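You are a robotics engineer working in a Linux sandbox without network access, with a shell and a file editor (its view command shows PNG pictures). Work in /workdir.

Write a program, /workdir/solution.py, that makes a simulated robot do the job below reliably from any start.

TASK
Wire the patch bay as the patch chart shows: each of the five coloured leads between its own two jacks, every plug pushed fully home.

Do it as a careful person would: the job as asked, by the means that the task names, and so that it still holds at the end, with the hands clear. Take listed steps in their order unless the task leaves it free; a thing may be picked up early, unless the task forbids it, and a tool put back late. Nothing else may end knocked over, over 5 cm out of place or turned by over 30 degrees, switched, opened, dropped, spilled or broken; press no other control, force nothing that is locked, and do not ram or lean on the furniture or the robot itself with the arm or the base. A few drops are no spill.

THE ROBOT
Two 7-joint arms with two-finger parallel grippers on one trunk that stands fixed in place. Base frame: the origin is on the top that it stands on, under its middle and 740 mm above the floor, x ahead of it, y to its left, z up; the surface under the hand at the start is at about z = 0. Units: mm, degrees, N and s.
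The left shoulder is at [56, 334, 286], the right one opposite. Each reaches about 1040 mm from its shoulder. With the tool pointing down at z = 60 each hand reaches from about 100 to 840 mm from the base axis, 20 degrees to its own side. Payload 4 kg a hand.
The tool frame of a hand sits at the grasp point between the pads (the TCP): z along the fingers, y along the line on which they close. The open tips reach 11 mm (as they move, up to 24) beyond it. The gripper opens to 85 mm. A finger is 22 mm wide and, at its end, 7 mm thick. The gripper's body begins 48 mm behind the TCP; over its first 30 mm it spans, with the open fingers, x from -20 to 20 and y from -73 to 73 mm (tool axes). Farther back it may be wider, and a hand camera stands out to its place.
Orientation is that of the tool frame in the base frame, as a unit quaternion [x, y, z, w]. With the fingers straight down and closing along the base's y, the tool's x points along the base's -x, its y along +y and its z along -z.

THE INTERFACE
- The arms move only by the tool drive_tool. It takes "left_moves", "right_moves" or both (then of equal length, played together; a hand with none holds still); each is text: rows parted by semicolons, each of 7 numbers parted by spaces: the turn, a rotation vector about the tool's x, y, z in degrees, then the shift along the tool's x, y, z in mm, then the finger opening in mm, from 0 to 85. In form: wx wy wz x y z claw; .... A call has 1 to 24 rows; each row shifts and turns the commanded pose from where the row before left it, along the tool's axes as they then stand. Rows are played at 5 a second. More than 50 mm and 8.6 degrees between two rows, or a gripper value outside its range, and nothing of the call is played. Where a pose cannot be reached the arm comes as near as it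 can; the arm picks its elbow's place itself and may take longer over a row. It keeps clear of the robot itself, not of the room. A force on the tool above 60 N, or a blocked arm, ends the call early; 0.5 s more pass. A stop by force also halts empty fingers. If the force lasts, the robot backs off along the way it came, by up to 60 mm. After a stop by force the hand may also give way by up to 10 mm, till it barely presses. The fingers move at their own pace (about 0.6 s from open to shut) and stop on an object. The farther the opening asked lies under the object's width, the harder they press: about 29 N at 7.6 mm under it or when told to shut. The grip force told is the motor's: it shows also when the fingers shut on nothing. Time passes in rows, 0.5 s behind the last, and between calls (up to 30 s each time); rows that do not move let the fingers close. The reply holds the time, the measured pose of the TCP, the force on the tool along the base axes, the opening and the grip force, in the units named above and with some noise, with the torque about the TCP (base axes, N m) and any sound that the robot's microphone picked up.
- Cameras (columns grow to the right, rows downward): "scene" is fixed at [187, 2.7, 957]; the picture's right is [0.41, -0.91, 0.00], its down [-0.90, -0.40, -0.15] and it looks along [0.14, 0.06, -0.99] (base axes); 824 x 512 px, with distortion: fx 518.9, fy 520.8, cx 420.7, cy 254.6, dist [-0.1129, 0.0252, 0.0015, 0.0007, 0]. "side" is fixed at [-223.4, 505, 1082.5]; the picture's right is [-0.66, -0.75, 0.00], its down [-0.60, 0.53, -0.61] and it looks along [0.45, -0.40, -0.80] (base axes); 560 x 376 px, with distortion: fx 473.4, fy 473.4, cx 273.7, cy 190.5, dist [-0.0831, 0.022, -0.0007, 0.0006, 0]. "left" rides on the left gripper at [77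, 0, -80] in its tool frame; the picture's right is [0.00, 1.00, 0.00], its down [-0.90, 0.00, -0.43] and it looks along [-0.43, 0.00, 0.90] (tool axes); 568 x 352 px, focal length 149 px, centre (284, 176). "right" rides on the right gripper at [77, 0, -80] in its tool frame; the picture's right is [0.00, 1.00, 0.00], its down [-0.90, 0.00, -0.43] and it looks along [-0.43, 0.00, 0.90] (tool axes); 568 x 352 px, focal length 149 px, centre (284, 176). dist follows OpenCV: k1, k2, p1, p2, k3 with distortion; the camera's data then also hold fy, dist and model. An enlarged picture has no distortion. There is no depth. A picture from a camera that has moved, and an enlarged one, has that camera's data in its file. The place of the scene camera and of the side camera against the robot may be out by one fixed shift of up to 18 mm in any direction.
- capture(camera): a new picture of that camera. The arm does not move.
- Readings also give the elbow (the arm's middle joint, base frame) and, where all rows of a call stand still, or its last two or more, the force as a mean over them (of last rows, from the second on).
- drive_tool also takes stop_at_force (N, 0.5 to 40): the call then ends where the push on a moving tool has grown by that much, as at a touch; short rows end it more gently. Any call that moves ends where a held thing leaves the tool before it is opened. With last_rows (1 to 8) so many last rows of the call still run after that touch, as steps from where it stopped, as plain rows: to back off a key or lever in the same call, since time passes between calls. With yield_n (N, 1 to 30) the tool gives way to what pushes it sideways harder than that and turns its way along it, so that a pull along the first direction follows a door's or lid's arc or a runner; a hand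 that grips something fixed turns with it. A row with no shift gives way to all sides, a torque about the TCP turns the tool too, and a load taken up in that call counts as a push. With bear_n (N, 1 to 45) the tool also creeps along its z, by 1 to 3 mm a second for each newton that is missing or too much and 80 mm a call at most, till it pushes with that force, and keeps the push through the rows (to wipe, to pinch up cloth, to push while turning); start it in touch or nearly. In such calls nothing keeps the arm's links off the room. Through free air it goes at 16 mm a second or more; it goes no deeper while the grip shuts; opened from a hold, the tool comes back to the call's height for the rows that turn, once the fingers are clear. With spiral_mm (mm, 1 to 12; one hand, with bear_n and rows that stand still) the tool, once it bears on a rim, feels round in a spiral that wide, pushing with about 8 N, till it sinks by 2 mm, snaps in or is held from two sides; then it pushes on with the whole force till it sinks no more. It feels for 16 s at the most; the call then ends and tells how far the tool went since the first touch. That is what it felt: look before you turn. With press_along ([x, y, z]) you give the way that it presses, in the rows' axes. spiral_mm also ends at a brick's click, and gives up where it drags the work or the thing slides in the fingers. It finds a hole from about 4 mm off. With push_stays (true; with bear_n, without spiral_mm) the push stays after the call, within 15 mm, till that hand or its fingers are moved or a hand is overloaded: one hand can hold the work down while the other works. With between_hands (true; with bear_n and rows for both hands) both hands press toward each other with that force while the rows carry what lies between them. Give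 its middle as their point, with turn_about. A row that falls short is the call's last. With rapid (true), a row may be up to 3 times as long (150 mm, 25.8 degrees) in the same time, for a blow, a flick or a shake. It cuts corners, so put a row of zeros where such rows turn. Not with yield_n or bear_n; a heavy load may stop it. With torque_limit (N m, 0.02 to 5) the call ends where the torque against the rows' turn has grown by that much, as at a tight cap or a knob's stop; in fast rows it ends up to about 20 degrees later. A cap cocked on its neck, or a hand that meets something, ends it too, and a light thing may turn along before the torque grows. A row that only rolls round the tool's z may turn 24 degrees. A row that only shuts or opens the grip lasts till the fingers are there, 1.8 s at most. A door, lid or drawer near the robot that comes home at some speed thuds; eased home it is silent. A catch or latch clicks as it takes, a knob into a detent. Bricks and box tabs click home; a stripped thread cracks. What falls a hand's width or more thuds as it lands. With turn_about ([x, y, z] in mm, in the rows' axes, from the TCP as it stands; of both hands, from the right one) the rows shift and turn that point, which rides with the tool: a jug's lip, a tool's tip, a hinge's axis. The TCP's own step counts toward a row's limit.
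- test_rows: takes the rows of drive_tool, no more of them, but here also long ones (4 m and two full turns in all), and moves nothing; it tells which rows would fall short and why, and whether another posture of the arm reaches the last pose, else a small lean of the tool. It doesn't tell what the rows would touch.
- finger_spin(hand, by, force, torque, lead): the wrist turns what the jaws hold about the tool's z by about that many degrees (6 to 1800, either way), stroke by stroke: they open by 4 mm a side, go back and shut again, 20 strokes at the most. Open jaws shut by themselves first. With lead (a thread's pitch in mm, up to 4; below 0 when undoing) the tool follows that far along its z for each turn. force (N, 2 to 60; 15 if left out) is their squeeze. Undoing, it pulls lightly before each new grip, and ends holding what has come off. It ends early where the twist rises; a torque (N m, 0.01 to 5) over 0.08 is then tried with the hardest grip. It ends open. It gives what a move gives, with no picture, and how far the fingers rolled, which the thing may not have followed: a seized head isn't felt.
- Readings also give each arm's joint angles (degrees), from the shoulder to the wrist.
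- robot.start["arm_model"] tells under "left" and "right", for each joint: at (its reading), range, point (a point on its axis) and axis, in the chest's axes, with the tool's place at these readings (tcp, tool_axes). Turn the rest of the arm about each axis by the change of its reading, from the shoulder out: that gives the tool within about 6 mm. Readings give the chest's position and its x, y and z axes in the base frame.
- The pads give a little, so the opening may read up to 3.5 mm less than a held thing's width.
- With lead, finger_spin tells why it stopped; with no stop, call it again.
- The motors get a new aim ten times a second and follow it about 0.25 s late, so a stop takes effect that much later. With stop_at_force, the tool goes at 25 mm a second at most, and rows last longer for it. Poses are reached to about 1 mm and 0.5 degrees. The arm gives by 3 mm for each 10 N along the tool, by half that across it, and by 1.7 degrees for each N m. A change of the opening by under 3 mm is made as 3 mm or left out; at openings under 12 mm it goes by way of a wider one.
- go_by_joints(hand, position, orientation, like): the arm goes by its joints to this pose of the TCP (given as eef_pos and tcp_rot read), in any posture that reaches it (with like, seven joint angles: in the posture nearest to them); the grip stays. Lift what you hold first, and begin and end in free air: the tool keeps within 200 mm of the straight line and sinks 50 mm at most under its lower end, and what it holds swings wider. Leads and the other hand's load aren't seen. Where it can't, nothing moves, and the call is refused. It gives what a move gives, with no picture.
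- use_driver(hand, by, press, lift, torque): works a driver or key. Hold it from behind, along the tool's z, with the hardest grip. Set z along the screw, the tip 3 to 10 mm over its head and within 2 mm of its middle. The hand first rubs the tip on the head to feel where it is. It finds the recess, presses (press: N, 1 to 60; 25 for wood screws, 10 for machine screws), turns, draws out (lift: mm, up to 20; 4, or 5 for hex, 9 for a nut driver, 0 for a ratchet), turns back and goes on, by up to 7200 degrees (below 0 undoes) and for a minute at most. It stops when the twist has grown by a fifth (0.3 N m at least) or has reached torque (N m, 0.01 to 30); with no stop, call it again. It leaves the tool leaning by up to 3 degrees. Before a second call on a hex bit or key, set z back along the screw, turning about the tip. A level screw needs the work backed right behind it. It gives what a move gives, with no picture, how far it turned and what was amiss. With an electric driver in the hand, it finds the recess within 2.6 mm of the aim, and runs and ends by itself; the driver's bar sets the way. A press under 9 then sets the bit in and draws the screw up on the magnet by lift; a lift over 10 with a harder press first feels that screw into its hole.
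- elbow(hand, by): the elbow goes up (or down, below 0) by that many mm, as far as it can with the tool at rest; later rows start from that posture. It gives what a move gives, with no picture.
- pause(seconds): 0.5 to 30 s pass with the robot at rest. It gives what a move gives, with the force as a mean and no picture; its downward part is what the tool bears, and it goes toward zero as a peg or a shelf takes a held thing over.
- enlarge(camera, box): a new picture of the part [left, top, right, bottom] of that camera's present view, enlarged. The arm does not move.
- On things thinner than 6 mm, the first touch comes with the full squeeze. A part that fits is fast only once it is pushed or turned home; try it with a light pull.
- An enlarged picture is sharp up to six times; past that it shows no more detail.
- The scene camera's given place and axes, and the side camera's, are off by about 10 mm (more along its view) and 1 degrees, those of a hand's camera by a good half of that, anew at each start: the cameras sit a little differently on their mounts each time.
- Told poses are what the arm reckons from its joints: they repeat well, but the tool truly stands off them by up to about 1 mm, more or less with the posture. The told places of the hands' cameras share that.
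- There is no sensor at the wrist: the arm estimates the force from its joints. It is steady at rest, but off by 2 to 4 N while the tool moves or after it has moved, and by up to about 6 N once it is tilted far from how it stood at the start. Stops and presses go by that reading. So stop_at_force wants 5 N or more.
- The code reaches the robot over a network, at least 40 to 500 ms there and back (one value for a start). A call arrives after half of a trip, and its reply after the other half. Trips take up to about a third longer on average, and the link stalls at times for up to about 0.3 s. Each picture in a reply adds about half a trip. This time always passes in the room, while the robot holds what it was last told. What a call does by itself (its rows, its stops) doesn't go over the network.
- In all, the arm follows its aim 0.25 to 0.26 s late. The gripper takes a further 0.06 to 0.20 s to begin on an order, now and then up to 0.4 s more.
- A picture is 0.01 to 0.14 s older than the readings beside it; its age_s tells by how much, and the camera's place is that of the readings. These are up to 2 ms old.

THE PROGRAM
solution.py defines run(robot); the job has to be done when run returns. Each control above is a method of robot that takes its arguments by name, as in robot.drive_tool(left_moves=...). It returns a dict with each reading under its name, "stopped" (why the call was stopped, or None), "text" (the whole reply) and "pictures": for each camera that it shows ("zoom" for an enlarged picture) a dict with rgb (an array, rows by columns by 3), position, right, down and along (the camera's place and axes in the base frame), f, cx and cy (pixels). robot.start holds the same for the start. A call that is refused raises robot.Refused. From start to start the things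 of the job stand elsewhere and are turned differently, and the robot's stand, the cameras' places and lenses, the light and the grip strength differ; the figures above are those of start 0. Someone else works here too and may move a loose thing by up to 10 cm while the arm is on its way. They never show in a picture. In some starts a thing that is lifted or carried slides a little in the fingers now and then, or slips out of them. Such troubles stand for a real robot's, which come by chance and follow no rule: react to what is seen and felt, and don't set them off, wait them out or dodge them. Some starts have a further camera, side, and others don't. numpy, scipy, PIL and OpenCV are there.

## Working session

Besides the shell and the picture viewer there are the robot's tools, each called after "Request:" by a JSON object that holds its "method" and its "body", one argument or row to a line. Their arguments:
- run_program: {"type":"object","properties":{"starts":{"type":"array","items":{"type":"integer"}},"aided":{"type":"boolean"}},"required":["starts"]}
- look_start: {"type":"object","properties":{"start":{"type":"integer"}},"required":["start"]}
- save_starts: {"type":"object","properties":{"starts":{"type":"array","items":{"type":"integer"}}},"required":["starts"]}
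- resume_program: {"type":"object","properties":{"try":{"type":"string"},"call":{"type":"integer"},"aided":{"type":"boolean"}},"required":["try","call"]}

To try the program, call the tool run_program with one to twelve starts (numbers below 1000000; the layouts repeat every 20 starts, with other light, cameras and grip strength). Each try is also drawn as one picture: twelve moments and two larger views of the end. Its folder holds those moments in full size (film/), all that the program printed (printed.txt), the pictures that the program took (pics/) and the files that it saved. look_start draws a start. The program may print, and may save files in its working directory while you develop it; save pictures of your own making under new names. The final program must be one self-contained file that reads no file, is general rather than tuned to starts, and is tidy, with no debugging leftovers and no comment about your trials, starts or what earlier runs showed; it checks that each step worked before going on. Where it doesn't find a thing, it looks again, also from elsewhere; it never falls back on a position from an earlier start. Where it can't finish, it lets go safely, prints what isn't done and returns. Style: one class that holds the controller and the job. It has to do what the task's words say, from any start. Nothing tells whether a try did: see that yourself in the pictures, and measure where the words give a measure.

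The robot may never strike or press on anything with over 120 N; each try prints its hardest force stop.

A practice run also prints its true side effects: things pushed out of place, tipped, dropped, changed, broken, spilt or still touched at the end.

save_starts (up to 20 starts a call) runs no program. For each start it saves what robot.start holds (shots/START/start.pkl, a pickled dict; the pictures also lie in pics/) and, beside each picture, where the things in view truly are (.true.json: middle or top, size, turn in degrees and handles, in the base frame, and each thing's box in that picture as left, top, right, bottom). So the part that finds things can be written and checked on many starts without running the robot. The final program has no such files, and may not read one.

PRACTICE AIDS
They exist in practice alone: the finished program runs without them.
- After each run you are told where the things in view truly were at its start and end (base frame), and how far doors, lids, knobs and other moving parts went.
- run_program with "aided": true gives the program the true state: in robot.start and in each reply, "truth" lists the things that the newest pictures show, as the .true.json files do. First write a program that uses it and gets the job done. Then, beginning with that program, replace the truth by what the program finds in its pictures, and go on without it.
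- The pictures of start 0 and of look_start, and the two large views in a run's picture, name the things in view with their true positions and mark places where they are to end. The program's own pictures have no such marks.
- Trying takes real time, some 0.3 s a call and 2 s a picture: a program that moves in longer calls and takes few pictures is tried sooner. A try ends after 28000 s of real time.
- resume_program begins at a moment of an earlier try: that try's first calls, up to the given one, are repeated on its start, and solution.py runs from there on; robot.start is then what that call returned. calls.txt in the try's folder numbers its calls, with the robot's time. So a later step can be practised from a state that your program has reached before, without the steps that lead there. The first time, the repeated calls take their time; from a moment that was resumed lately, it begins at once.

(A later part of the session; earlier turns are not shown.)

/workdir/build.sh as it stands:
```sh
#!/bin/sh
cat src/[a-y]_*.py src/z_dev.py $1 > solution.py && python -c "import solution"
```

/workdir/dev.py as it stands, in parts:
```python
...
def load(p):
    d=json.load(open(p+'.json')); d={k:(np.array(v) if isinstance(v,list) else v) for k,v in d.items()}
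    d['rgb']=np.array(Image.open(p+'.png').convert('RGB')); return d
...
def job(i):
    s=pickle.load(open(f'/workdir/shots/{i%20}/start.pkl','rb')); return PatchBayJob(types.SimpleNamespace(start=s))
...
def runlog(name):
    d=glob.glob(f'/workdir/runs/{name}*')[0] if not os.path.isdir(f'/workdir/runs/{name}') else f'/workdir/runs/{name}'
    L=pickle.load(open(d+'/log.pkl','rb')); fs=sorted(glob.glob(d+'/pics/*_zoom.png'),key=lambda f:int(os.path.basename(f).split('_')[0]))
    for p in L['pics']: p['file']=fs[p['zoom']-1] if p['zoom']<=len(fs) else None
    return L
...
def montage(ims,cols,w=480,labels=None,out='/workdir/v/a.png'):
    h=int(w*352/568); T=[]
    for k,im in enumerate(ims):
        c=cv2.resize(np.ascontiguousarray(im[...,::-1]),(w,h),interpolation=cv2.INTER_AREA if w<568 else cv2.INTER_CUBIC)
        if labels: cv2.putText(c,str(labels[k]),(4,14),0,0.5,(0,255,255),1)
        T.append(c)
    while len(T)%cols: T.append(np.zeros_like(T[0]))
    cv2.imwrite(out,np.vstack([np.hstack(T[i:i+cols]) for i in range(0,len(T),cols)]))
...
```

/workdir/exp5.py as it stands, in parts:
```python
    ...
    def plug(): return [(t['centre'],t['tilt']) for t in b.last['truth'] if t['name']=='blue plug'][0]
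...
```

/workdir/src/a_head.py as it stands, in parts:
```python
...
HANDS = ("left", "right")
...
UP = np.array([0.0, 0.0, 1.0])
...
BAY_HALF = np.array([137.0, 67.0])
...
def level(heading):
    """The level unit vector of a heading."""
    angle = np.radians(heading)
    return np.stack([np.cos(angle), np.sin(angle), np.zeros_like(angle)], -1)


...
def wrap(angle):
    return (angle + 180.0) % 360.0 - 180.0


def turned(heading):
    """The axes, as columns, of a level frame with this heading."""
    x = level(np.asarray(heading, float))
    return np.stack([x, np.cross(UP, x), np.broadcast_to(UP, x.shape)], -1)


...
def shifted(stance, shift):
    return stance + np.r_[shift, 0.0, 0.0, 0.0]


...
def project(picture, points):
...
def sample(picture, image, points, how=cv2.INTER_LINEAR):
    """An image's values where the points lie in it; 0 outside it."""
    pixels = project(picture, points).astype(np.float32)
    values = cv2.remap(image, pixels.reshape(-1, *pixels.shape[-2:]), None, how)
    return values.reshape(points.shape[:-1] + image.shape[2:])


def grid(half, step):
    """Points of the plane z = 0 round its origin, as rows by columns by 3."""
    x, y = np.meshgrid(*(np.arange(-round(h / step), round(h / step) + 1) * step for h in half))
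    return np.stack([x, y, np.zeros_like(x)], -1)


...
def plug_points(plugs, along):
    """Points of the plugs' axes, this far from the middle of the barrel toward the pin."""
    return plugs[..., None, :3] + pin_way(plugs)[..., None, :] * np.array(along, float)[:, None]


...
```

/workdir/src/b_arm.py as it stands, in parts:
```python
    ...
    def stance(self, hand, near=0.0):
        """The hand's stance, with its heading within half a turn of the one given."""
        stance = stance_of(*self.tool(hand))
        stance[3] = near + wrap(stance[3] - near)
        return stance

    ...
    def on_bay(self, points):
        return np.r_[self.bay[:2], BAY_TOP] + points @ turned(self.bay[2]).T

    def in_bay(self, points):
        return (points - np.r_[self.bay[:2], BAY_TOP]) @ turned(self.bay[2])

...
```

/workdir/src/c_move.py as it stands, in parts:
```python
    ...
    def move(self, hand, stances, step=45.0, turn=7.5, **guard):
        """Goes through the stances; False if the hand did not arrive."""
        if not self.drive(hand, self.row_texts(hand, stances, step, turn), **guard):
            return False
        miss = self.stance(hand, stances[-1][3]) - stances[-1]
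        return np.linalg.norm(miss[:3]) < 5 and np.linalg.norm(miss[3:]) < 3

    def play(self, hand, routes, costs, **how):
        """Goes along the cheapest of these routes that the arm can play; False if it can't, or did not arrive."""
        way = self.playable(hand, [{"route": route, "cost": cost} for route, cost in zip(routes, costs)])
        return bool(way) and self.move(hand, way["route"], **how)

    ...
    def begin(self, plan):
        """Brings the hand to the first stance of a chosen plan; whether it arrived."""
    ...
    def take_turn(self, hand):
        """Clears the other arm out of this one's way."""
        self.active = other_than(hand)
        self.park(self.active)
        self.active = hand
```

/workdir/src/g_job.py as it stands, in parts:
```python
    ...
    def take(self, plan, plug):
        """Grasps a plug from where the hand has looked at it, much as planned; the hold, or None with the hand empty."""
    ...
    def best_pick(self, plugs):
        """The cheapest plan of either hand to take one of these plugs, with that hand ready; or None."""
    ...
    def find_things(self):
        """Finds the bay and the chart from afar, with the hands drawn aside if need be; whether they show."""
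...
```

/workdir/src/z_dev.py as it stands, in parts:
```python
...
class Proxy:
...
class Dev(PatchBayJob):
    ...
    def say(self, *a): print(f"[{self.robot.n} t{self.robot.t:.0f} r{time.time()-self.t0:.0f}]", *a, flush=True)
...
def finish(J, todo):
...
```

View /workdir/v/a.png

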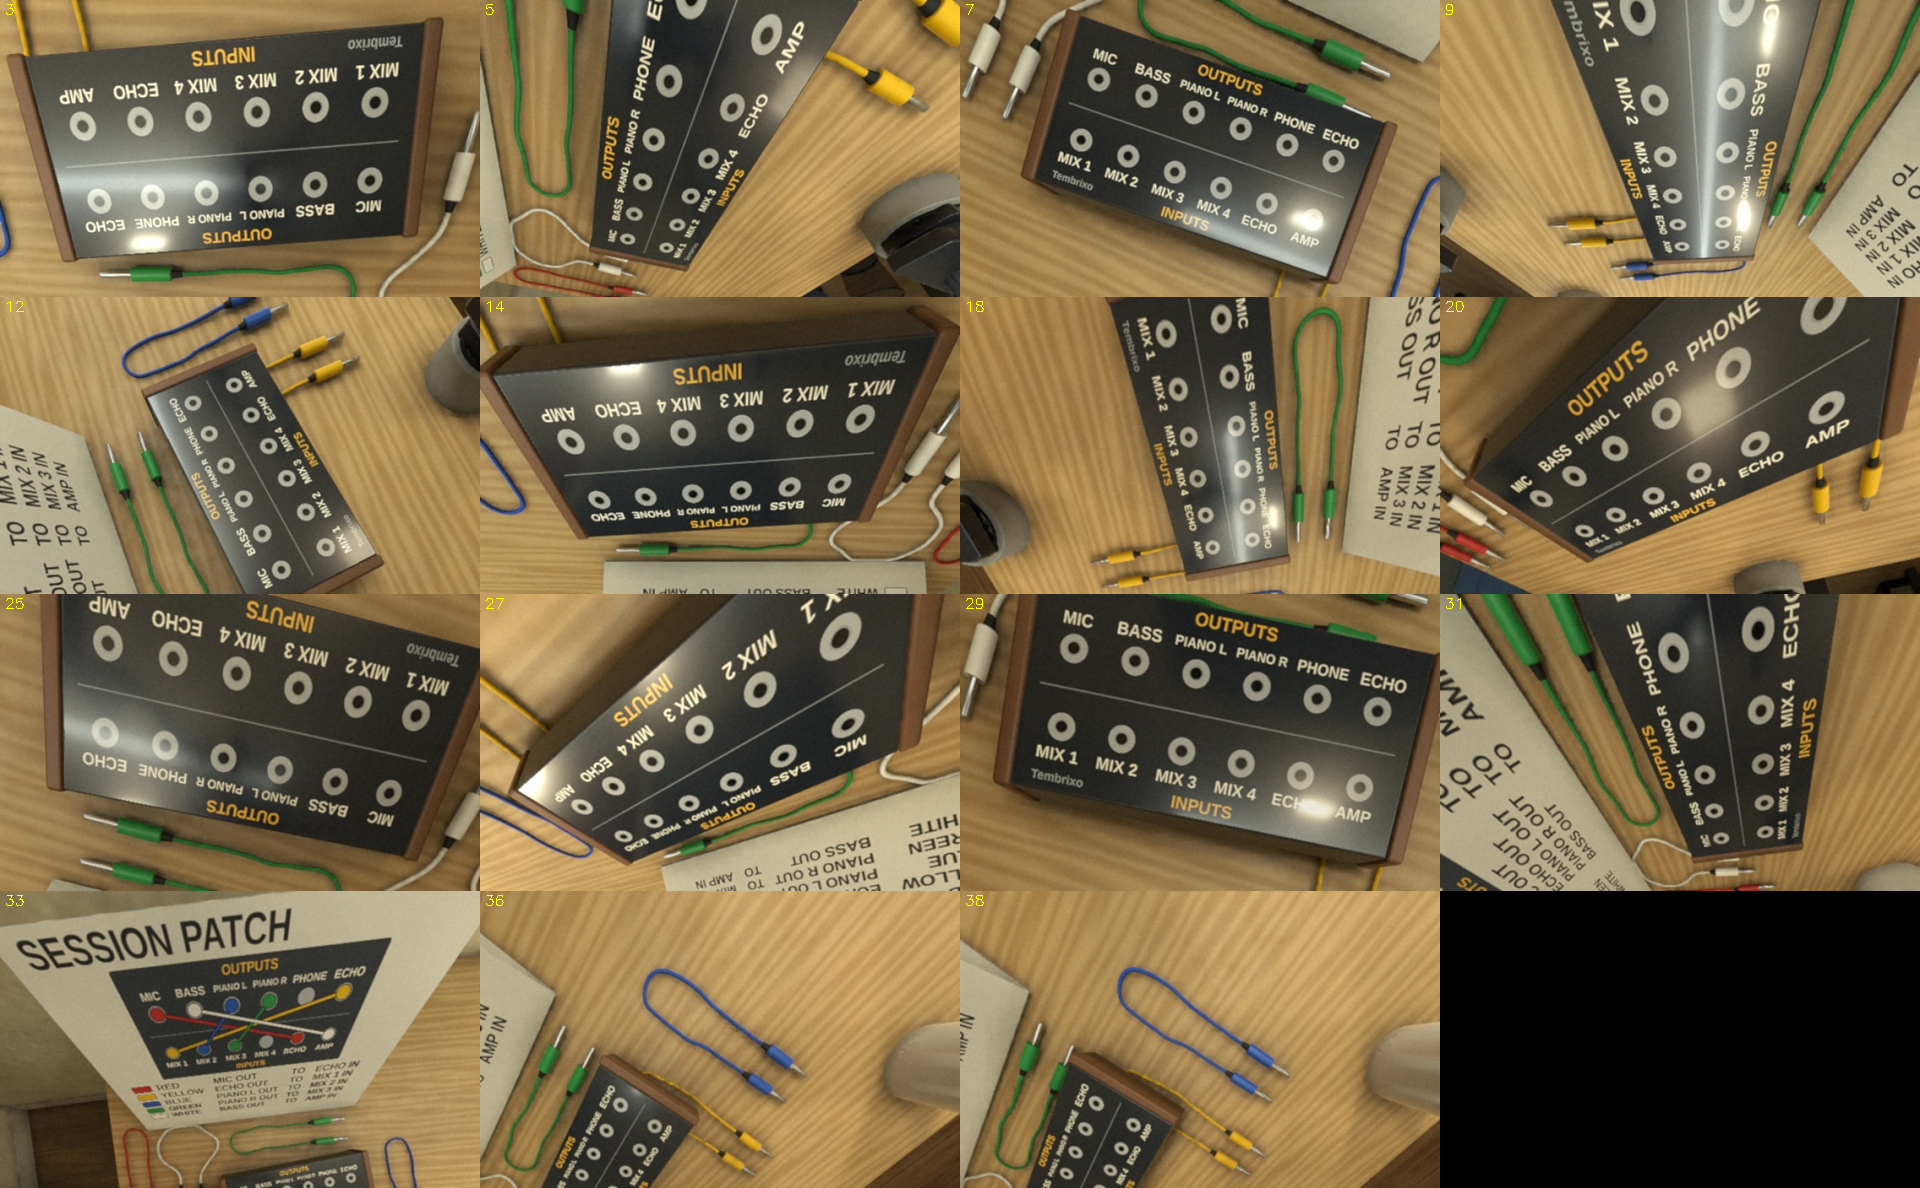

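```bash
cd /workdir; cut -c1-230 runs/025_start28/printed.txt | head -60; export OMP_NUM_THREADS=1; python - <<'E'
from dev import *
B=pickle.load(open('bays.pkl','rb')); ims=[]; lab=[]
for i in (0,2,6,8,10,13,16,17):
    p=load(f'shots/{i}/pics/000_scene'); J=job(i); J.bay=B[i]
    pts=J.on_bay(grid((284,176),1.0)[::-1]-50*UP); ims.append(sample(p,p['rgb'],pts,cv2.INTER_CUBIC)[:352,:568]); lab.append(i)
montage(ims,3,568,lab)
E
```

```text
[15 t40 r46] calib left True res 0.22 [0.99, -3.22, 3.83, -0.82, 0.31, -0.07] [ 382.4  247.7 -140. ]
[31 t79 r83] calib right True res 0.31 [-1.67, -4.52, -7.72, 0.7, 0.09, 0.45] [ 381.5  247.5 -140.1]
[41 t97 r108] survey right [225. -42.]  b[304,-58,8,-95,2] b[264,-55,7,-95,1] w[-76,-168,7,-79,-1] w[-38,-158,7,-79,-2] y[182,-130,8,-62,-2] y[147,-149,8,-62,-3]
[47 t111 r124] survey right [-224.  -38.]  b[305,-55,8,-95,2] b[265,-52,7,-95,1] w[-37,-158,7,-77,-1] w[-75,-168,7,-76,0] r[-202,-157,7,-97,1] r[-242,-152,7,-96,1] y[184,-127,8,-62,-2] y[148,-146,8,-62,-3]
[52 t122 r137] survey right [ 41. 129.]  g[84,155,7,5,0] g[87,115,7,5,-1] b[305,-57,8,-95,2] b[266,-54,7,-94,1] w[-36,-161,7,-77,-1] w[-75,-170,7,-76,0] r[-202,-160,7,-97,1] r[-241,-155,7,-96,1] y[146,-146,9,-61,-6] y[184,-129,8,-
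[52 t122 r174] order w0.0 r0.5 g0.2 b1.3 y0.0
[52 t122 r174] WIRE white
[54 t156 r195]  pick left cost 1.5 angle 55.0 roll 0.0 head -76 swing
[66 t194 r246]  show left first left {'l': (1, -120, 55, ''), 'r': (11, 45, 45, '')} cost 0.3 heads -120/42 z 165 slant -45  
[75 t214 r274]   hang  off [-12.   31.2   8.9] tilt 21 fit 0.90 edges 2.29 [2.28, 2.29, 2.29, 2.29, 2.29, 2.29] true tilt 24 err [ 0.3  1.9 -1.4]
[79 t221 r284]   hang  off [-1.  -0.7  0. ] tilt 24 fit 1.13 edges 2.45 [2.45, 2.45, 2.45, 2.45, 2.45, 2.45] true tilt 24 err [-0.3  1.1 -1.2]
[81 t229 r292]   caught angle 55.0 head 22 [  5.4 -34.7]
[90 t243 r328]   push [-0.1 12.6  0. ] 1 head -120 [ 0.7  1.   1.4 -0.9  0.5] 1.42 tilt 1.0 true 1 dcentre [-0.4  1.3  0. ]
[103 t267 r373]   push [0. 9. 0.] 11 head 60 [ 1.   0.5 -0.7  3.5  0.5] 1.48 tilt 3.3 true 3 dcentre [ 0.9 -0.6  0.1]
[105 t272 r380] WIRE red
[109 t281 r391]  pick left cost 0.2 angle 45.0 roll 0.0 head -96 
[120 t318 r464]  show left first left {'l': (0, -120, 45, ''), 'r': (10, 90, 45, '')} cost 1.5 heads -120/43 z 245 slant -45 swing 
[129 t338 r500]   hang  off [-6.5 13.   6.3] tilt 3 fit 1.09 edges 2.17 [2.17, 2.17, 2.17, 2.17, 2.17, 2.17] true tilt 4 err [-0.5  1.7 -0.6]
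[133 t346 r513]   hang  off [ 0.8 -0.3  0.1] tilt 3 fit 1.13 edges 2.26 [2.26, 2.26, 2.26, 2.26, 2.26, 2.26] true tilt 4 err [ 0.4  1.5 -0.5]
[135 t354 r523]   caught angle 45.0 head 23 [ -0.7 -48.3]
[145 t370 r564]   push [ 0.1 13.4  0. ] 0 head -120 [0.1 1.1 0.8 0.2 1. ] 1.52 tilt 1.0 true 1 dcentre [0.1 0.6 0.1]
[155 t390 r611]   push [0.5 7.8 0. ] 10 head 90 [-0.1  0.8  1.7 -0.4  0.4] 1.60 tilt 0.8 true 1 dcentre [1.  0.2 1.4]
[157 t395 r622] WIRE green
[158 t401 r629]  pick left cost 0.9 angle 45.0 roll 0.0 head 5 swing
[173 t454 r717]  show left first left {'l': (8, -120, 45, ''), 'r': (3, 60, 45, '')} cost 1.6 heads -120/42 z 245 slant -45 swing 
[182 t474 r749]   hang  off [ 12.1 -15.    3. ] tilt 3 fit 0.99 edges 2.14 [1.32, 1.59, 2.14, 2.14, 2.14, 2.14] true tilt 4 err [-0.3  1.5 -1. ]
[186 t480 r761]   hang  off [ 1.  -0.3  0.4] tilt 3 fit 1.12 edges 2.10 [1.51, 2.1, 2.1, 2.1, 2.1, 2.1] true tilt 4 err [ 0.7  1.2 -0.5]
[188 t486 r768]   caught angle 45.0 head 42 [  3.6 -45.3]
[198 t502 r810]   push [-0.7 11.2  0. ] 8 head -120 [-0.1  0.9  2.2  1.7  0.7] 1.45 tilt 1.8 true 2 dcentre [-0.4  0.8  0.3]
[208 t522 r865]   push [0.6 8.6 0. ] 3 head 45 [-0.4  0.6  0.4 -0.6  0.3] 1.39 tilt 0.7 true 1 dcentre [ 0.8 -0.7  1.1]
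[210 t527 r874] WIRE blue
[210 t527 r876]  pick right cost 1.5 angle 55.0 roll 0.0 head -94 swing
[225 t584 r987]  show right first right {'r': (2, 90, 45, 'anew'), 'l': (7, -105, 45, '')} cost 8.8 heads 50/-95 z 245 slant -45 swing 
[232 t598 r1009]   hang  off [26.7  1.6 14.9] tilt 3 fit 0.70 edges 2.11 [1.64, 1.65, 1.65, 2.11, 2.11, 2.11] true tilt 3 err [-1.1 -0.2 -0.1]
[236 t604 r1023]   hang  off [ 0.4 -0.2  0.4] tilt 3 fit 0.83 edges 2.22 [1.74, 2.22, 2.22, 2.22, 2.22, 2.22] true tilt 3 err [-0.7 -0.4  0.4]
[238 t612 r1034]   caught angle 45.0 head -94 [ -2.5 -46.6]
[241 t617 r1048]   HAND OVER
[248 t633 r1095]  show left first left {'l': (7, -120, 45, ''), 'r': (2, 75, 45, '')} cost 1.7 heads -120/43 z 245 slant -45  
[255 t646 r1125]   hang  off [  6.3 -21.7  25. ] tilt 31 fit 0.54 edges 1.80 [1.24, 1.8, 1.8, 1.8, 1.8, 1.8] true tilt 32 err [-0.5  1.4 -0.6]
[256 t651 r1131]   CATCH FAILED [(249, 40, 399, ''), (250, 40, 366, ''), (252, 40, 364, ''), (254, 40, 365, ''), (256, 40, 365, '')]
[258 t658 r1146]  show left first left {'l': (7, -120, 45, ''), 'r': (2, 75, 45, '')} cost 2.9 heads -120/15 z 165 slant -45  
[266 t675 r1183]   hang  off [  3.  -23.   24.5] tilt 31 fit 0.56 edges 1.89 [1.41, 1.89, 1.89, 1.89, 1.89, 1.89] true tilt 32 err [-0.5  1.2 -1.1]
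[267 t680 r1188]   CATCH FAILED [(259, 40, 399, ''), (261, 40, 284, ''), (263, 40, 285, ''), (265, 40, 285, ''), (267, 40, 285, '')]
[270 t689 r1203]  show left first right {'r': (2, 75, 45, ''), 'l': (7, -105, 45, '')} cost 3.1 heads -95/75 z 251 slant -45  
[279 t709 r1235]   hang  off [ 12.5 -19.4  25.3] tilt 31 fit 0.58 edges 1.80 [1.39, 1.8, 1.8, 1.8, 1.8, 1.8] true tilt 32 err [ 0.2  1.6 -0.1]
[283 t715 r1246]   hang  off [ 1.2  0.1 -0.5] tilt 32 fit 0.84 edges 2.41 [2.41, 2.41, 2.41, 2.41, 2.41, 2.41] true tilt 32 err [ 1.2  1.6 -0.5]
[285 t721 r1256]   caught angle 45.0 head 35 [-16.8 -71.5]
[295 t738 r1299]   push [0.6 8.5 0. ] 2 head 75 [1.1 0.6 2.5 2.5 0.2] 1.53 tilt 2.2 true 3 dcentre [ 0.5 -0.5  0.7]
[307 t762 r1347]   push [ 0.2 13.9  0. ] 7 head -105 [ 0.1  1.1 -0.3  0.5  0.8] 1.60 tilt 0.8 true 0 dcentre [ 0.1  0.7 -0.3]
[309 t767 r1356] WIRE yellow
[309 t767 r1357]  pick left cost 2.3 angle 55.0 roll 0.0 head -62 swing
[326 t828 r1496]  show left first left {'l': (6, -120, 55, ''), 'r': (5, 30, 45, '')} cost 1.5 heads -120/42 z 245 slant -45 swing 
[335 t848 r1530]   hang  off [ 24.6  25.5 -66. ] tilt 35 fit 0.99 edges 2.32 [1.5, 1.62, 1.72, 2.32, 2.32, 2.32] true tilt 35 err [-0.8  0.6 -1.2]
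[339 t856 r1545]   hang  off [-0.4  0.7 -0.7] tilt 34 fit 1.09 edges 2.31 [2.31, 2.31, 2.31, 2.31, 2.31, 2.31] true tilt 35 err [-1.3  1.1 -2. ]
[341 t865 r1553]   caught angle 35.0 head 3 [-33.3 -44.7]
[346 t873 r1569]   HOLD NONE [ 2.   0.4  8.7  0.8 -1.9] 0.98 tilt 2.1 true 94 dcentre [-0.7  0.2 13.6]
[348 t875 r1574]   HOLD NONE [11.3  1.6  8.7 -1.8 -1.7] 0.92 tilt 2.6 true 94 dcentre [ 7.8  1.1 13.9]
[348 t875 r1574]   LINE UP FAILED 6 [ 382.   248.2 -139.7] [56.0, 0.32, 0.09] [11.3  1.6  8.7 -1.8 -1.7] 0.92 tilt 2.6 true 94 dcentre [ 7.8  1.1 13.9] 13.6
[348 t875 r1574]   HAND OVER
[353 t889 r1603]  show right first right {'r': (5, 60, 35, ''), 'l': (6, -120, 45, '')} cost 0.3 heads 60/-123 z 245 slant -45  
```

View /workdir/v/a.png

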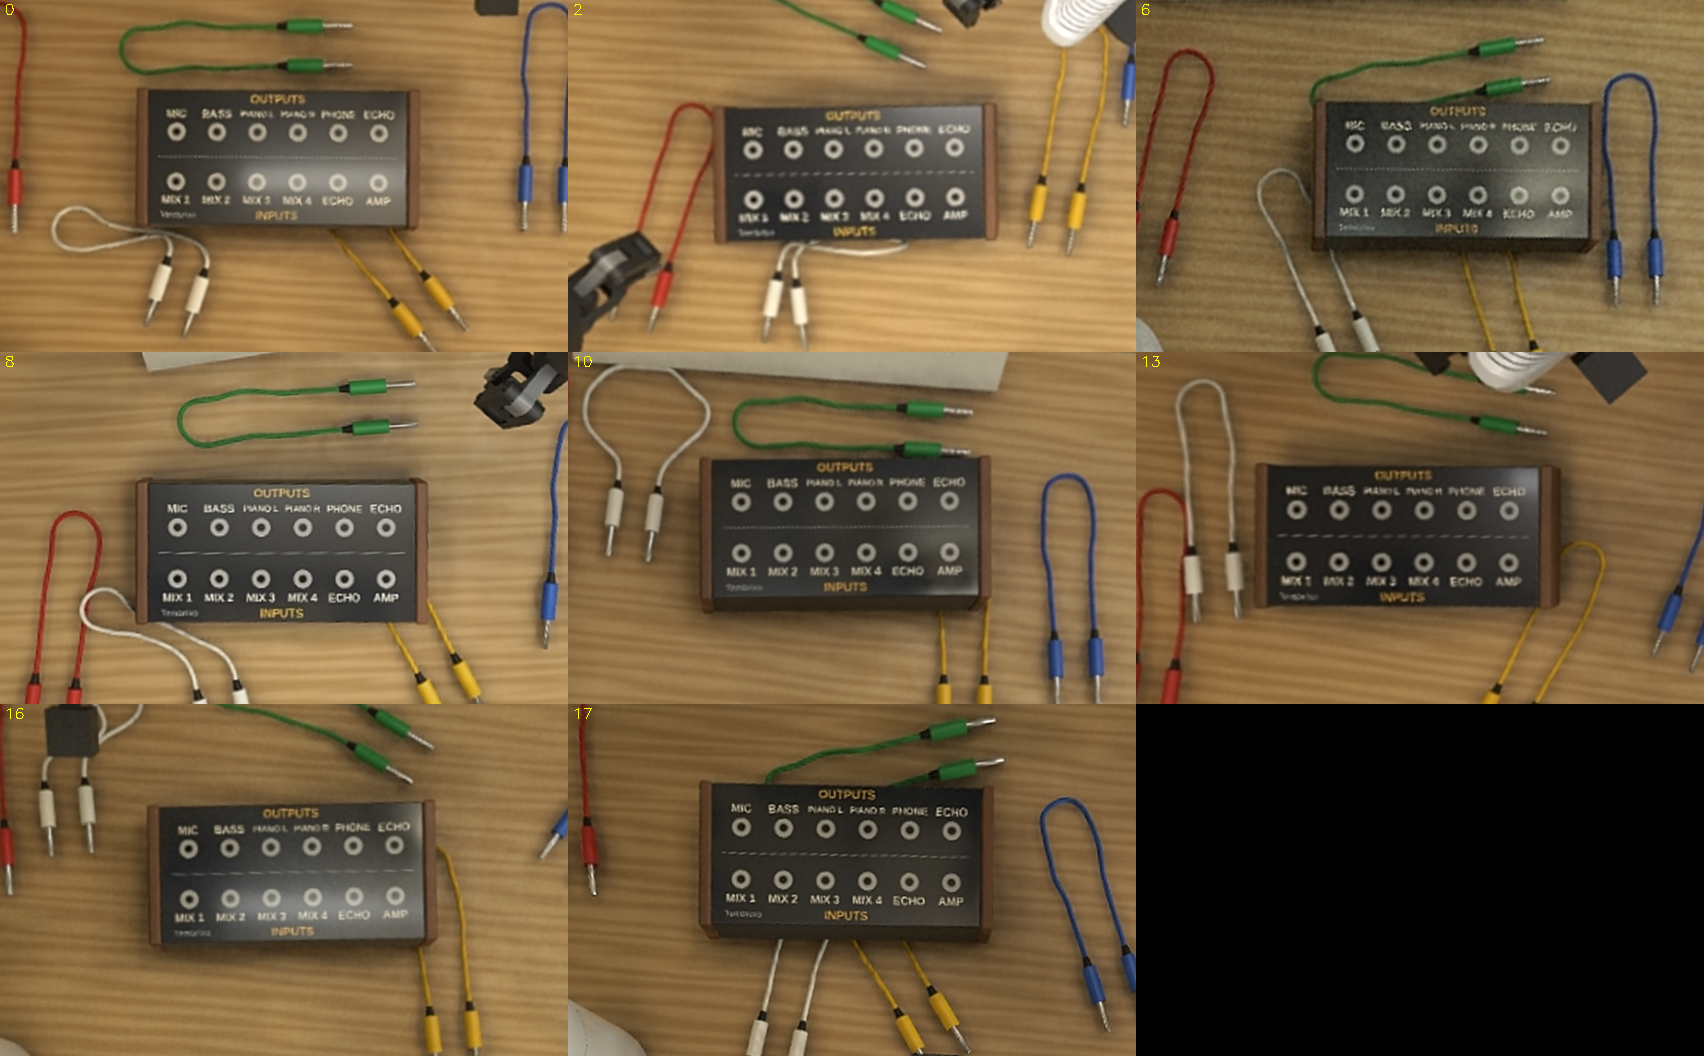

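```bash
cd /workdir; ls runs; grep -l "" runs/*_start0/printed.txt; grep -n "BAY\|LIFT" runs/*_start0/printed.txt runs/*_start2/printed.txt | cut -c1-250 | head -30; python - <<'E'
from dev import *
L=runlog('025_start28')
for p in L['pics']:
    if p['call']>305 and p['call']<350:
        b=[t for t in p['truth'] if t['name']=='patch bay']
        print(p['call'],p['bay'],b and (b[0]['centre'],b[0].get('yaw')), [(t['centre']) for t in p['truth'] if t['name']=='yellow plug'],p['tool'][0])
E
sed -n 272,283p runs/025_start30/calls.txt | cut -c1-400; ls runs/025_start30/film
```

```text
002_start2
003_start0
004_start0
005_start0
006_start0
007_start0
008_start0
008_start1
008_start2
008_start3
009_start0
009_start3
010_start0
010_start3
011_start0
011_start3
012_start3
013_start3
014_start0
014_start3
015_start0
016_start21
016_start24
017_start21
017_start24
018_start24
019_start21
019_start24
020_start21
021_start21
022_start21
023_start21
024_start21
025_start28
025_start30
runs/003_start0/printed.txt
runs/004_start0/printed.txt
runs/005_start0/printed.txt
runs/006_start0/printed.txt
runs/007_start0/printed.txt
runs/008_start0/printed.txt
runs/009_start0/printed.txt
runs/010_start0/printed.txt
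runs/011_start0/printed.txt
runs/014_start0/printed.txt
runs/015_start0/printed.txt
runs/014_start0/printed.txt:13:[78 t194 r246]   BAY False [0. 0. 0.] 0.25
runs/014_start0/printed.txt:22:[110 t263 r358]   BAY True [ 6.9 -2.4 -0.8] 0.63
runs/014_start0/printed.txt:48:[220 t421 r700]   BAY True [4.7 2.8 1. ] 0.29
runs/014_start0/printed.txt:52:[227 t432 r713]   BAY True [-4.   1.   0.3] 0.67
runs/014_start0/printed.txt:120:[493 t836 r1519]   BAY True [ 4.6  1.  -2.5] 0.56
runs/014_start0/printed.txt:134:[545 t942 r1710]   BAY True [-4.5 -4.2  1.6] 0.30
runs/014_start0/printed.txt:144:[577 t1002 r1838]   BAY False [0. 0. 0.] 0.13
runs/014_start0/printed.txt:150:[597 t1046 r1944]   BAY False [0. 0. 0.] 0.11
runs/014_start0/printed.txt:159:[629 t1102 r2076]   BAY False [0. 0. 0.] 0.10
316 [ 381.95  248.17 -139.69] ([381.0, 248.0, 28.0], -140.0) [[163.0, 269.0, 7.0], [148.0, 232.0, 7.0]] [207.  181.4 108.5]
318 [ 381.95  248.17 -139.69] ([381.0, 248.0, 28.0], -140.0) [[163.0, 269.0, 7.0], [148.0, 232.0, 7.0]] [226.4 229.  107.4]
333 [ 381.95  248.17 -139.69] [] [[429.0, 152.0, 172.0], [412.0, 231.0, 521.0]] [400.8  54.7 365. ]
335 [ 381.95  248.17 -139.69] [] [[429.0, 152.0, 172.0], [412.0, 231.0, 521.0]] [329.4  91.9 365.8]
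337 [ 381.95  248.17 -139.69] [] [[429.0, 152.0, 172.0], [412.0, 231.0, 521.0]] [422.8  30.1 224.8]
339 [ 381.95  248.17 -139.69] [] [[429.0, 152.0, 172.0], [412.0, 231.0, 521.0]] [377.   80.1 270.1]
346 [ 381.95  248.17 -139.69] ([376.0, 267.0, 27.0], -149.0) [[421.0, 183.0, 236.0], [440.0, 335.0, 174.0]] [437.7 348.7 194.9]
348 [ 381.95  248.17 -139.69] ([376.0, 267.0, 27.0], -149.0) [[421.0, 183.0, 236.0], [440.0, 335.0, 204.0]] [437.4 348.4 225.5]
272 694.2 s enlarge
273 695.3 s drive_tool
274 695.5 s enlarge
275 695.8 s enlarge
276 698.7 s drive_tool
277 700.1 s drive_tool
278 701.4 s drive_tool
279 714.1 s drive_tool
280 722.2 s go_by_joints
281 723.7 s drive_tool
282 725.2 s drive_tool
283 729.3 s go_by_joints
00_0s.png
01_33s.png
02_72s.png
03_99s.png
04_174s.png
05_217s.png
06_309s.png
07_397s.png
08_510s.png
09_648s.png
10_892s.png
11_990s.png
```

```bash
cd /workdir; cat > x4.py <<'E'

WHICH = 0
def run(robot):
    J = Dev(Proxy(robot)); J.t0 = time.time(); J.pics = []; J.states = {}
    def todo():
        J.find_things(); J.mounts = {h: np.zeros(6) for h in HANDS}
        J.wiring = {'green': [3, 8], 'blue': [2, 7], 'red': [0, 10], 'white': [1, 11], 'yellow': [5, 6]}
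        J.take_turn("left"); J.take_turn("right")
        def truth():
            T = J.robot.capture(camera="scene")["truth"]
            b = [t for t in T if t["name"] == "patch bay"]
            return b and np.r_[b[0]["centre"][:2], b[0]["yaw"], b[0]["centre"][2]], [t for t in T if t["name"] == "yellow plug"]
        b, P = truth()
        P = P if len(P) == 2 else [t for t in robot.start["truth"] if t["name"] == "yellow plug"]
        J.bay = np.r_[b[:2], J.bay[2] + (wrap(2 * (b[2] - J.bay[2])) / 2)]; print(J.bay, b)
        plugs = []
        for t in P:
            h = max((t["yaw"] + 90, t["yaw"] - 90), key=lambda h: -(level(h) @ turned(J.bay[2]))[1])
            plugs.append(np.r_[np.array(t["centre"]) - 10 * level(h), h, 0])
        plugs.sort(key=lambda p: J.in_bay(p[:3])[0]); plug = plugs[WHICH]; J.loose["yellow"] = plugs
        plan = J.best_pick([plug]); hand = J.active
        J.begin(plan); J.move(hand, plan["route"][:2]); print("hold", J.take(plan, plug))
        ray = J.in_bay(plug_points(plug, -np.arange(30.0, 190.0, 5)))[:, :2]
        out = np.linalg.norm(np.maximum(np.abs(ray) - BAY_HALF, 0), axis=1)
        k = np.argmin(out + np.arange(len(ray)) * 0.3); entry = J.on_bay(np.r_[ray[k], 0]); print("entry", ray[k], out[k])
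        here = J.stance(hand); old = J.bay.copy()
        def top(z): return np.r_[entry[:2] + 12 * level(plug[3])[:2], z, here[3], 0, here[5]]
        print(J.play(hand, [[shifted(here, 50 * UP), top(z)] for z in (110, 130, 160)], range(3), stop_at_force=15))
        for z in range(150, 481, 40):
            ok = J.play(hand, [[top(z)], [np.r_[top(z)[:5], 0]], [np.r_[top(z)[:5], -45]]], range(3), stop_at_force=18)
            b, P = truth()
            J.say(z, ok, J.readings[hand + "_contact_force"], round(J.readings[hand + "_opening"]), b[:3] - old if len(b) else None, b[3:], [J.in_bay(np.array(t["centre"])).round().tolist() for t in P])
    finish(J, todo)
E
./build.sh x4.py; cat /tmp/pall.txt
```

```text
start 0
  order g0.1 b1.5 r0.2 w1.8 y0.5 42s
  green  l c0.6 a45 r0 h0 lift480 | show first l j8 c1.3 150/20 z165 s-45 sw | catch c0.6 20>20 a45  | in8 150  | in3 15  6s
  blue   r c0.9 a45 r0 h-92 lift480 | show first l j7 c3.5 48/150 z251 s-45 sw | catch c0.3 150>170 a45  | in7 150  | in2 75  4s
  red    l c1.1 a45 r0 h-90 lift280 | show first l j0 c1.6 165/20 z165 s-45 sw | catch c0.5 20>20 a45  | in0 165  | in10 30  7s
  white  r c4.2 a66 r4 h-108 lift360 | show first r j11 c2.8 30/133 z165 s-45 sw | catch c3.8 153>153 a45  | in11 30  | in1 105  5s
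  yellow l c2.4 a55 r0 h-50 lift480 | show first l j6 c1.5 165/48 z245 s-45 sw | catch c1.4 28>28 a45  | in6 165  | in5 45  4s
start 1
  order w0.0 r0.6 g0.3 b0.7 y0.0 49s
  white  l c1.6 a55 r4 h-121 lift480 | show first l j1 c0.2 -150/33 z165 s-45 | catch c3.7 13>13 a45  | in1 -150  | in11 30  5s
  red    l c1.0 a45 r0 h-132 lift480 | show first l j0 c1.5 -135/33 z165 s-45 | catch c3.5 13>13 a45  | in0 -135  | in10 90  4s
  green  l c0.9 a45 r0 h-9 lift480 | show first l j8 c1.6 -135/60 z245 s-45 sw | catch c3.0 20>20 a45  | in8 -135  | in3 60  5s
```

Request:
{"method": "run_program", "body": {
  "starts": [10,8,13,16],
  "aided": true
}}

```text
start 10: the program ran to its end; ended at 19 s after 3 calls; force stops 0; side effects: none; picture: runs/026_start10/film.png
truly, at the start (base frame, mm): red patch lead middle [408.0, 343.0, 3.0]; red plug middle [287.0, 359.0, 7.0], turned -88.0 degrees; red plug middle [288.0, 319.0, 7.0], turned -88.0 degrees; yellow patch lead middle [273.0, -88.0, 3.0]; yellow plug middle [152.0, -74.0, 7.0], turned -87.0 degrees; yellow plug middle [154.0, -114.0, 7.0], turned -87.0 degrees; blue patch lead middle [324.0, -189.0, 3.0]; blue plug middle [203.0, -182.0, 7.0], turned -84.0 degrees; blue plug middle [207.0, -222.0, 7.0], turned -84.0 degrees; green patch lead middle [431.0, 74.0, 3.0]; green plug middle [411.0, -47.0, 7.0], turned 0.0 degrees; green plug middle [451.0, -47.0, 7.0], turned 0.0 degrees; white patch lead middle [427.0, 240.0, 3.0]; white plug middle [324.0, 264.0, 7.0], turned -94.0 degrees; white plug middle [320.0, 224.0, 7.0], turned -94.0 degrees; patch bay middle [312.0, 38.0, 27.0], turned -86.0 degrees
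truly, at the end (base frame, mm): red patch lead middle [408.0, 343.0, 3.0]; red plug middle [287.0, 359.0, 7.0], turned -88.0 degrees; red plug middle [288.0, 319.0, 7.0], turned -88.0 degrees; yellow patch lead middle [273.0, -88.0, 3.0]; yellow plug middle [152.0, -74.0, 7.0], turned -87.0 degrees; yellow plug middle [154.0, -114.0, 7.0], turned -87.0 degrees; blue patch lead middle [324.0, -189.0, 3.0]; blue plug middle [203.0, -182.0, 7.0], turned -84.0 degrees; blue plug middle [207.0, -222.0, 7.0], turned -84.0 degrees; green patch lead middle [431.0, 74.0, 3.0]; green plug middle [411.0, -47.0, 7.0], turned 0.0 degrees; green plug middle [451.0, -47.0, 7.0], turned 0.0 degrees; white patch lead middle [427.0, 240.0, 3.0]; white plug middle [324.0, 264.0, 7.0], turned -94.0 degrees; white plug middle [320.0, 224.0, 7.0], turned -94.0 degrees
Traceback (most recent call last):
  File "solution.py", line 2042, in finish
    todo()
    ~~~~^^
  File "solution.py", line 2066, in todo
    J.bay = np.r_[b[:2], J.bay[2] + (wrap(2 * (b[2] - J.bay[2])) / 2)]; print(J.bay, b)
                                               ~^^^
IndexError: list index out of range

[3 t18 r41] END seated 0 places 0

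start 8: the program ran to its end; ended at 16 s after 3 calls; force stops 0; side effects: none; picture: runs/026_start8/film.png
truly, at the start (base frame, mm): red patch lead middle [511.0, 418.0, 3.0]; red plug middle [462.0, 529.0, 7.0], turned -146.0 degrees; red plug middle [428.0, 507.0, 7.0], turned -146.0 degrees; yellow patch lead middle [268.0, 207.0, 3.0]; yellow plug middle [163.0, 269.0, 7.0], turned -111.0 degrees; yellow plug middle [148.0, 232.0, 7.0], turned -112.0 degrees; blue patch lead middle [191.0, 16.0, 3.0]; blue plug middle [138.0, 125.0, 7.0], turned -145.0 degrees; blue plug middle [106.0, 102.0, 7.0], turned -145.0 degrees; green patch lead middle [481.0, 166.0, 3.0]; green plug middle [382.0, 95.0, 7.0], turned -45.0 degrees; green plug middle [410.0, 67.0, 7.0], turned -45.0 degrees; white patch lead middle [418.0, 394.0, 4.0]; white plug middle [322.0, 430.0, 7.0], turned -126.0 degrees; white plug middle [299.0, 398.0, 7.0], turned -126.0 degrees; patch chart middle [527.0, -20.0, 133.0], turned -131.0 degrees
truly, at the end (base frame, mm): red patch lead middle [511.0, 418.0, 3.0]; red plug middle [462.0, 529.0, 7.0], turned -146.0 degrees; red plug middle [428.0, 507.0, 7.0], turned -146.0 degrees; yellow patch lead middle [268.0, 207.0, 3.0]; yellow plug middle [163.0, 269.0, 7.0], turned -111.0 degrees; yellow plug middle [148.0, 232.0, 7.0], turned -112.0 degrees; blue patch lead middle [191.0, 16.0, 3.0]; blue plug middle [138.0, 125.0, 7.0], turned -145.0 degrees; blue plug middle [106.0, 102.0, 7.0], turned -145.0 degrees; green patch lead middle [481.0, 166.0, 3.0]; green plug middle [382.0, 95.0, 7.0], turned -45.0 degrees; green plug middle [410.0, 67.0, 7.0], turned -45.0 degrees; white patch lead middle [418.0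, 394.0, 4.0]; white plug middle [322.0, 430.0, 7.0], turned -126.0 degrees; white plug middle [299.0, 398.0, 7.0], turned -126.0 degrees; patch chart middle [527.0, -20.0, 133.0], turned -131.0 degrees
Traceback (most recent call last):
  File "solution.py", line 2042, in finish
    todo()
    ~~~~^^
  File "solution.py", line 2066, in todo
    J.bay = np.r_[b[:2], J.bay[2] + (wrap(2 * (b[2] - J.bay[2])) / 2)]; print(J.bay, b)
                                               ~^^^
IndexError: list index out of range

[3 t16 r37] END seated 0 places 0

start 13: the program ran to its end; ended at 16 s after 3 calls; force stops 0; side effects: none; picture: runs/026_start13/film.png
truly, at the start (base frame, mm): red patch lead middle [520.0, 455.0, 3.0]; red plug middle [450.0, 553.0, 7.0], turned -140.0 degrees; red plug middle [419.0, 527.0, 7.0], turned -140.0 degrees; yellow patch lead middle [237.0, 192.0, 3.0]; yellow plug middle [209.0, 310.0, 7.0], turned -158.0 degrees; yellow plug middle [172.0, 295.0, 7.0], turned -158.0 degrees; blue patch lead middle [204.0, -1.0, 3.0]; blue plug middle [164.0, 114.0, 7.0], turned -151.0 degrees; blue plug middle [129.0, 95.0, 7.0], turned -152.0 degrees; green patch lead middle [514.0, 168.0, 3.0]; green plug middle [408.0, 108.0, 7.0], turned -51.0 degrees; green plug middle [433.0, 77.0, 7.0], turned -51.0 degrees; white patch lead middle [574.0, 352.0, 3.0]; white plug middle [487.0, 438.0, 7.0], turned -126.0 degrees; white plug middle [464.0, 406.0, 7.0], turned -126.0 degrees; patch bay middle [383.0, 243.0, 27.0], turned -131.0 degrees
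truly, at the end (base frame, mm): red patch lead middle [520.0, 455.0, 3.0]; red plug middle [450.0, 553.0, 7.0], turned -140.0 degrees; red plug middle [419.0, 527.0, 7.0], turned -140.0 degrees; yellow patch lead middle [237.0, 192.0, 3.0]; yellow plug middle [209.0, 310.0, 7.0], turned -158.0 degrees; yellow plug middle [172.0, 295.0, 7.0], turned -158.0 degrees; blue patch lead middle [204.0, -1.0, 3.0]; blue plug middle [164.0, 114.0, 7.0], turned -151.0 degrees; blue plug middle [129.0, 95.0, 7.0], turned -152.0 degrees; green patch lead middle [514.0, 168.0, 3.0]; green plug middle [408.0, 108.0, 7.0], turned -51.0 degrees; green plug middle [433.0, 77.0, 7.0], turned -51.0 degrees; white patch lead middle [574.0, 352.0, 3.0]; white plug middle [487.0, 438.0, 7.0], turned -126.0 degrees; white plug middle [464.0, 406.0, 7.0], turned -126.0 degrees
Traceback (most recent call last):
  File "solution.py", line 2042, in finish
    todo()
    ~~~~^^
  File "solution.py", line 2066, in todo
    J.bay = np.r_[b[:2], J.bay[2] + (wrap(2 * (b[2] - J.bay[2])) / 2)]; print(J.bay, b)
                                               ~^^^
IndexError: list index out of range

[3 t16 r36] END seated 0 places 0

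start 16: the program ran to its end; ended at 20 s after 3 calls; force stops 0; side effects: none; picture: runs/026_start16/film.png
truly, at the start (base frame, mm): red patch lead middle [402.0, 354.0, 3.0]; red plug middle [280.0, 361.0, 7.0], turned -84.0 degrees; red plug middle [285.0, 321.0, 7.0], turned -84.0 degrees; yellow patch lead middle [233.0, -109.0, 3.0]; yellow plug middle [111.0, -107.0, 7.0], turned -81.0 degrees; yellow plug middle [117.0, -147.0, 7.0], turned -82.0 degrees; blue patch lead middle [416.0, -313.0, 3.0]; blue plug middle [328.0, -228.0, 7.0], turned -125.0 degrees; blue plug middle [306.0, -261.0, 7.0], turned -125.0 degrees; green patch lead middle [453.0, 53.0, 3.0]; green plug middle [388.0, -47.0, 7.0], turned -30.0 degrees; green plug middle [423.0, -67.0, 7.0], turned -30.0 degrees; white patch lead middle [426.0, 237.0, 3.0]; white plug middle [324.0, 282.0, 7.0], turned -83.0 degrees; white plug middle [329.0, 242.0, 7.0], turned -83.0 degrees; patch chart middle [585.0, 111.0, 133.0], turned -89.0 degrees
truly, at the end (base frame, mm): red patch lead middle [402.0, 354.0, 3.0]; red plug middle [280.0, 361.0, 7.0], turned -84.0 degrees; red plug middle [285.0, 321.0, 7.0], turned -84.0 degrees; yellow patch lead middle [233.0, -109.0, 3.0]; yellow plug middle [111.0, -107.0, 7.0], turned -81.0 degrees; yellow plug middle [117.0, -147.0, 7.0], turned -82.0 degrees; blue patch lead middle [416.0, -313.0, 3.0]; blue plug middle [328.0, -228.0, 7.0], turned -125.0 degrees; blue plug middle [306.0, -261.0, 7.0], turned -125.0 degrees; green patch lead middle [453.0, 53.0, 3.0]; green plug middle [388.0, -47.0, 7.0], turned -30.0 degrees; green plug middle [423.0, -67.0, 7.0], turned -30.0 degrees; white patch lead middle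 [426.0, 237.0, 3.0]; white plug middle [324.0, 282.0, 7.0], turned -83.0 degrees; white plug middle [329.0, 242.0, 7.0], turned -83.0 degrees
Traceback (most recent call last):
  File "solution.py", line 2042, in finish
    todo()
    ~~~~^^
  File "solution.py", line 2066, in todo
    J.bay = np.r_[b[:2], J.bay[2] + (wrap(2 * (b[2] - J.bay[2])) / 2)]; print(J.bay, b)
                                               ~^^^
IndexError: list index out of range

[3 t19 r40] END seated 0 places 0
```

```bash
cd /workdir; python - <<'E'
s=open('x4.py').read()
s=s.replace('''T = J.robot.capture(camera="scene")["truth"]''','''x, y = project(robot.start["pictures"]["scene"], J.on_bay(np.array([60.0, -60, -40]))); T = J.robot.enlarge(camera="scene", box=[int(max(x - 150, 0)), int(y - 105), int(x + 150), int(min(y + 105, 511))])["truth"]''')
s=s.replace('''J.bay = np.r_[b[:2], J.bay[2] + (wrap(2 * (b[2] - J.bay[2])) / 2)]; print(J.bay, b)''','''J.bay = b[:3].copy(); print(J.bay, b)''')
open('x4.py','w').write(s)
E
./build.sh x4.py
```

```text
(no output)
```

Request:
{"method": "run_program", "body": {
  "starts": [10,8],
  "aided": true
}}

```text
start 10: the program ran to its end; ended at 16 s after 3 calls; force stops 0; side effects: none; picture: runs/027_start10/film.png
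truly, at the start (base frame, mm): red patch lead middle [408.0, 343.0, 3.0]; red plug middle [287.0, 359.0, 7.0], turned -88.0 degrees; red plug middle [288.0, 319.0, 7.0], turned -88.0 degrees; yellow patch lead middle [273.0, -88.0, 3.0]; yellow plug middle [152.0, -74.0, 7.0], turned -87.0 degrees; yellow plug middle [154.0, -114.0, 7.0], turned -87.0 degrees; blue patch lead middle [324.0, -189.0, 3.0]; blue plug middle [203.0, -182.0, 7.0], turned -84.0 degrees; blue plug middle [207.0, -222.0, 7.0], turned -84.0 degrees; green patch lead middle [431.0, 74.0, 3.0]; green plug middle [411.0, -47.0, 7.0], turned 0.0 degrees; green plug middle [451.0, -47.0, 7.0], turned 0.0 degrees; white patch lead middle [427.0, 240.0, 3.0]; white plug middle [324.0, 264.0, 7.0], turned -94.0 degrees; white plug middle [320.0, 224.0, 7.0], turned -94.0 degrees; patch bay middle [312.0, 38.0, 27.0], turned -86.0 degrees
truly, at the end (base frame, mm): red patch lead middle [408.0, 343.0, 3.0]; red plug middle [287.0, 359.0, 7.0], turned -88.0 degrees; red plug middle [288.0, 319.0, 7.0], turned -88.0 degrees; yellow patch lead middle [273.0, -88.0, 3.0]; yellow plug middle [152.0, -74.0, 7.0], turned -87.0 degrees; yellow plug middle [154.0, -114.0, 7.0], turned -87.0 degrees; blue patch lead middle [324.0, -189.0, 3.0]; blue plug middle [203.0, -182.0, 7.0], turned -84.0 degrees; blue plug middle [207.0, -222.0, 7.0], turned -84.0 degrees; green patch lead middle [431.0, 74.0, 3.0]; green plug middle [411.0, -47.0, 7.0], turned 0.0 degrees; green plug middle [451.0, -47.0, 7.0], turned 0.0 degrees; white patch lead middle [427.0, 240.0, 3.0]; white plug middle [324.0, 264.0, 7.0], turned -94.0 degrees; white plug middle [320.0, 224.0, 7.0], turned -94.0 degrees
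[] []
Traceback (most recent call last):
  File "solution.py", line 2042, in finish
    todo()
    ~~~~^^
  File "solution.py", line 2069, in todo
    h = max((t["yaw"] + 90, t["yaw"] - 90), key=lambda h: -(level(h) @ turned(J.bay[2]))[1])
  File "solution.py", line 2069, in <lambda>
    h = max((t["yaw"] + 90, t["yaw"] - 90), key=lambda h: -(level(h) @ turned(J.bay[2]))[1])
                                                                              ~~~~~^^^
IndexError: list index out of range

[3 t16 r25] END seated 0 places 0

start 8: the program ran to its end; ended at 13 s after 3 calls; force stops 0; side effects: none; picture: runs/027_start8/film.png
truly, at the start (base frame, mm): red patch lead middle [511.0, 418.0, 3.0]; red plug middle [462.0, 529.0, 7.0], turned -146.0 degrees; red plug middle [428.0, 507.0, 7.0], turned -146.0 degrees; yellow patch lead middle [268.0, 207.0, 3.0]; yellow plug middle [163.0, 269.0, 7.0], turned -111.0 degrees; yellow plug middle [148.0, 232.0, 7.0], turned -112.0 degrees; blue patch lead middle [191.0, 16.0, 3.0]; blue plug middle [138.0, 125.0, 7.0], turned -145.0 degrees; blue plug middle [106.0, 102.0, 7.0], turned -145.0 degrees; green patch lead middle [481.0, 166.0, 3.0]; green plug middle [382.0, 95.0, 7.0], turned -45.0 degrees; green plug middle [410.0, 67.0, 7.0], turned -45.0 degrees; white patch lead middle [418.0, 394.0, 4.0]; white plug middle [322.0, 430.0, 7.0], turned -126.0 degrees; white plug middle [299.0, 398.0, 7.0], turned -126.0 degrees; patch chart middle [527.0, -20.0, 133.0], turned -131.0 degrees
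truly, at the end (base frame, mm): red patch lead middle [511.0, 418.0, 3.0]; red plug middle [462.0, 529.0, 7.0], turned -146.0 degrees; red plug middle [428.0, 507.0, 7.0], turned -146.0 degrees; yellow patch lead middle [268.0, 207.0, 3.0]; yellow plug middle [163.0, 269.0, 7.0], turned -111.0 degrees; yellow plug middle [148.0, 232.0, 7.0], turned -112.0 degrees; blue patch lead middle [191.0, 16.0, 3.0]; blue plug middle [138.0, 125.0, 7.0], turned -145.0 degrees; blue plug middle [106.0, 102.0, 7.0], turned -145.0 degrees; green patch lead middle [481.0, 166.0, 3.0]; green plug middle [382.0, 95.0, 7.0], turned -45.0 degrees; green plug middle [410.0, 67.0, 7.0], turned -45.0 degrees; white patch lead middle [418.0, 394.0, 4.0]; white plug middle [322.0, 430.0, 7.0], turned -126.0 degrees; white plug middle [299.0, 398.0, 7.0], turned -126.0 degrees; patch chart middle [527.0, -20.0, 133.0], turned -131.0 degrees
[] []
Traceback (most recent call last):
  File "solution.py", line 2042, in finish
    todo()
    ~~~~^^
  File "solution.py", line 2069, in todo
    h = max((t["yaw"] + 90, t["yaw"] - 90), key=lambda h: -(level(h) @ turned(J.bay[2]))[1])
  File "solution.py", line 2069, in <lambda>
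    h = max((t["yaw"] + 90, t["yaw"] - 90), key=lambda h: -(level(h) @ turned(J.bay[2]))[1])
                                                                              ~~~~~^^^
IndexError: list index out of range

[3 t13 r22] END seated 0 places 0
```

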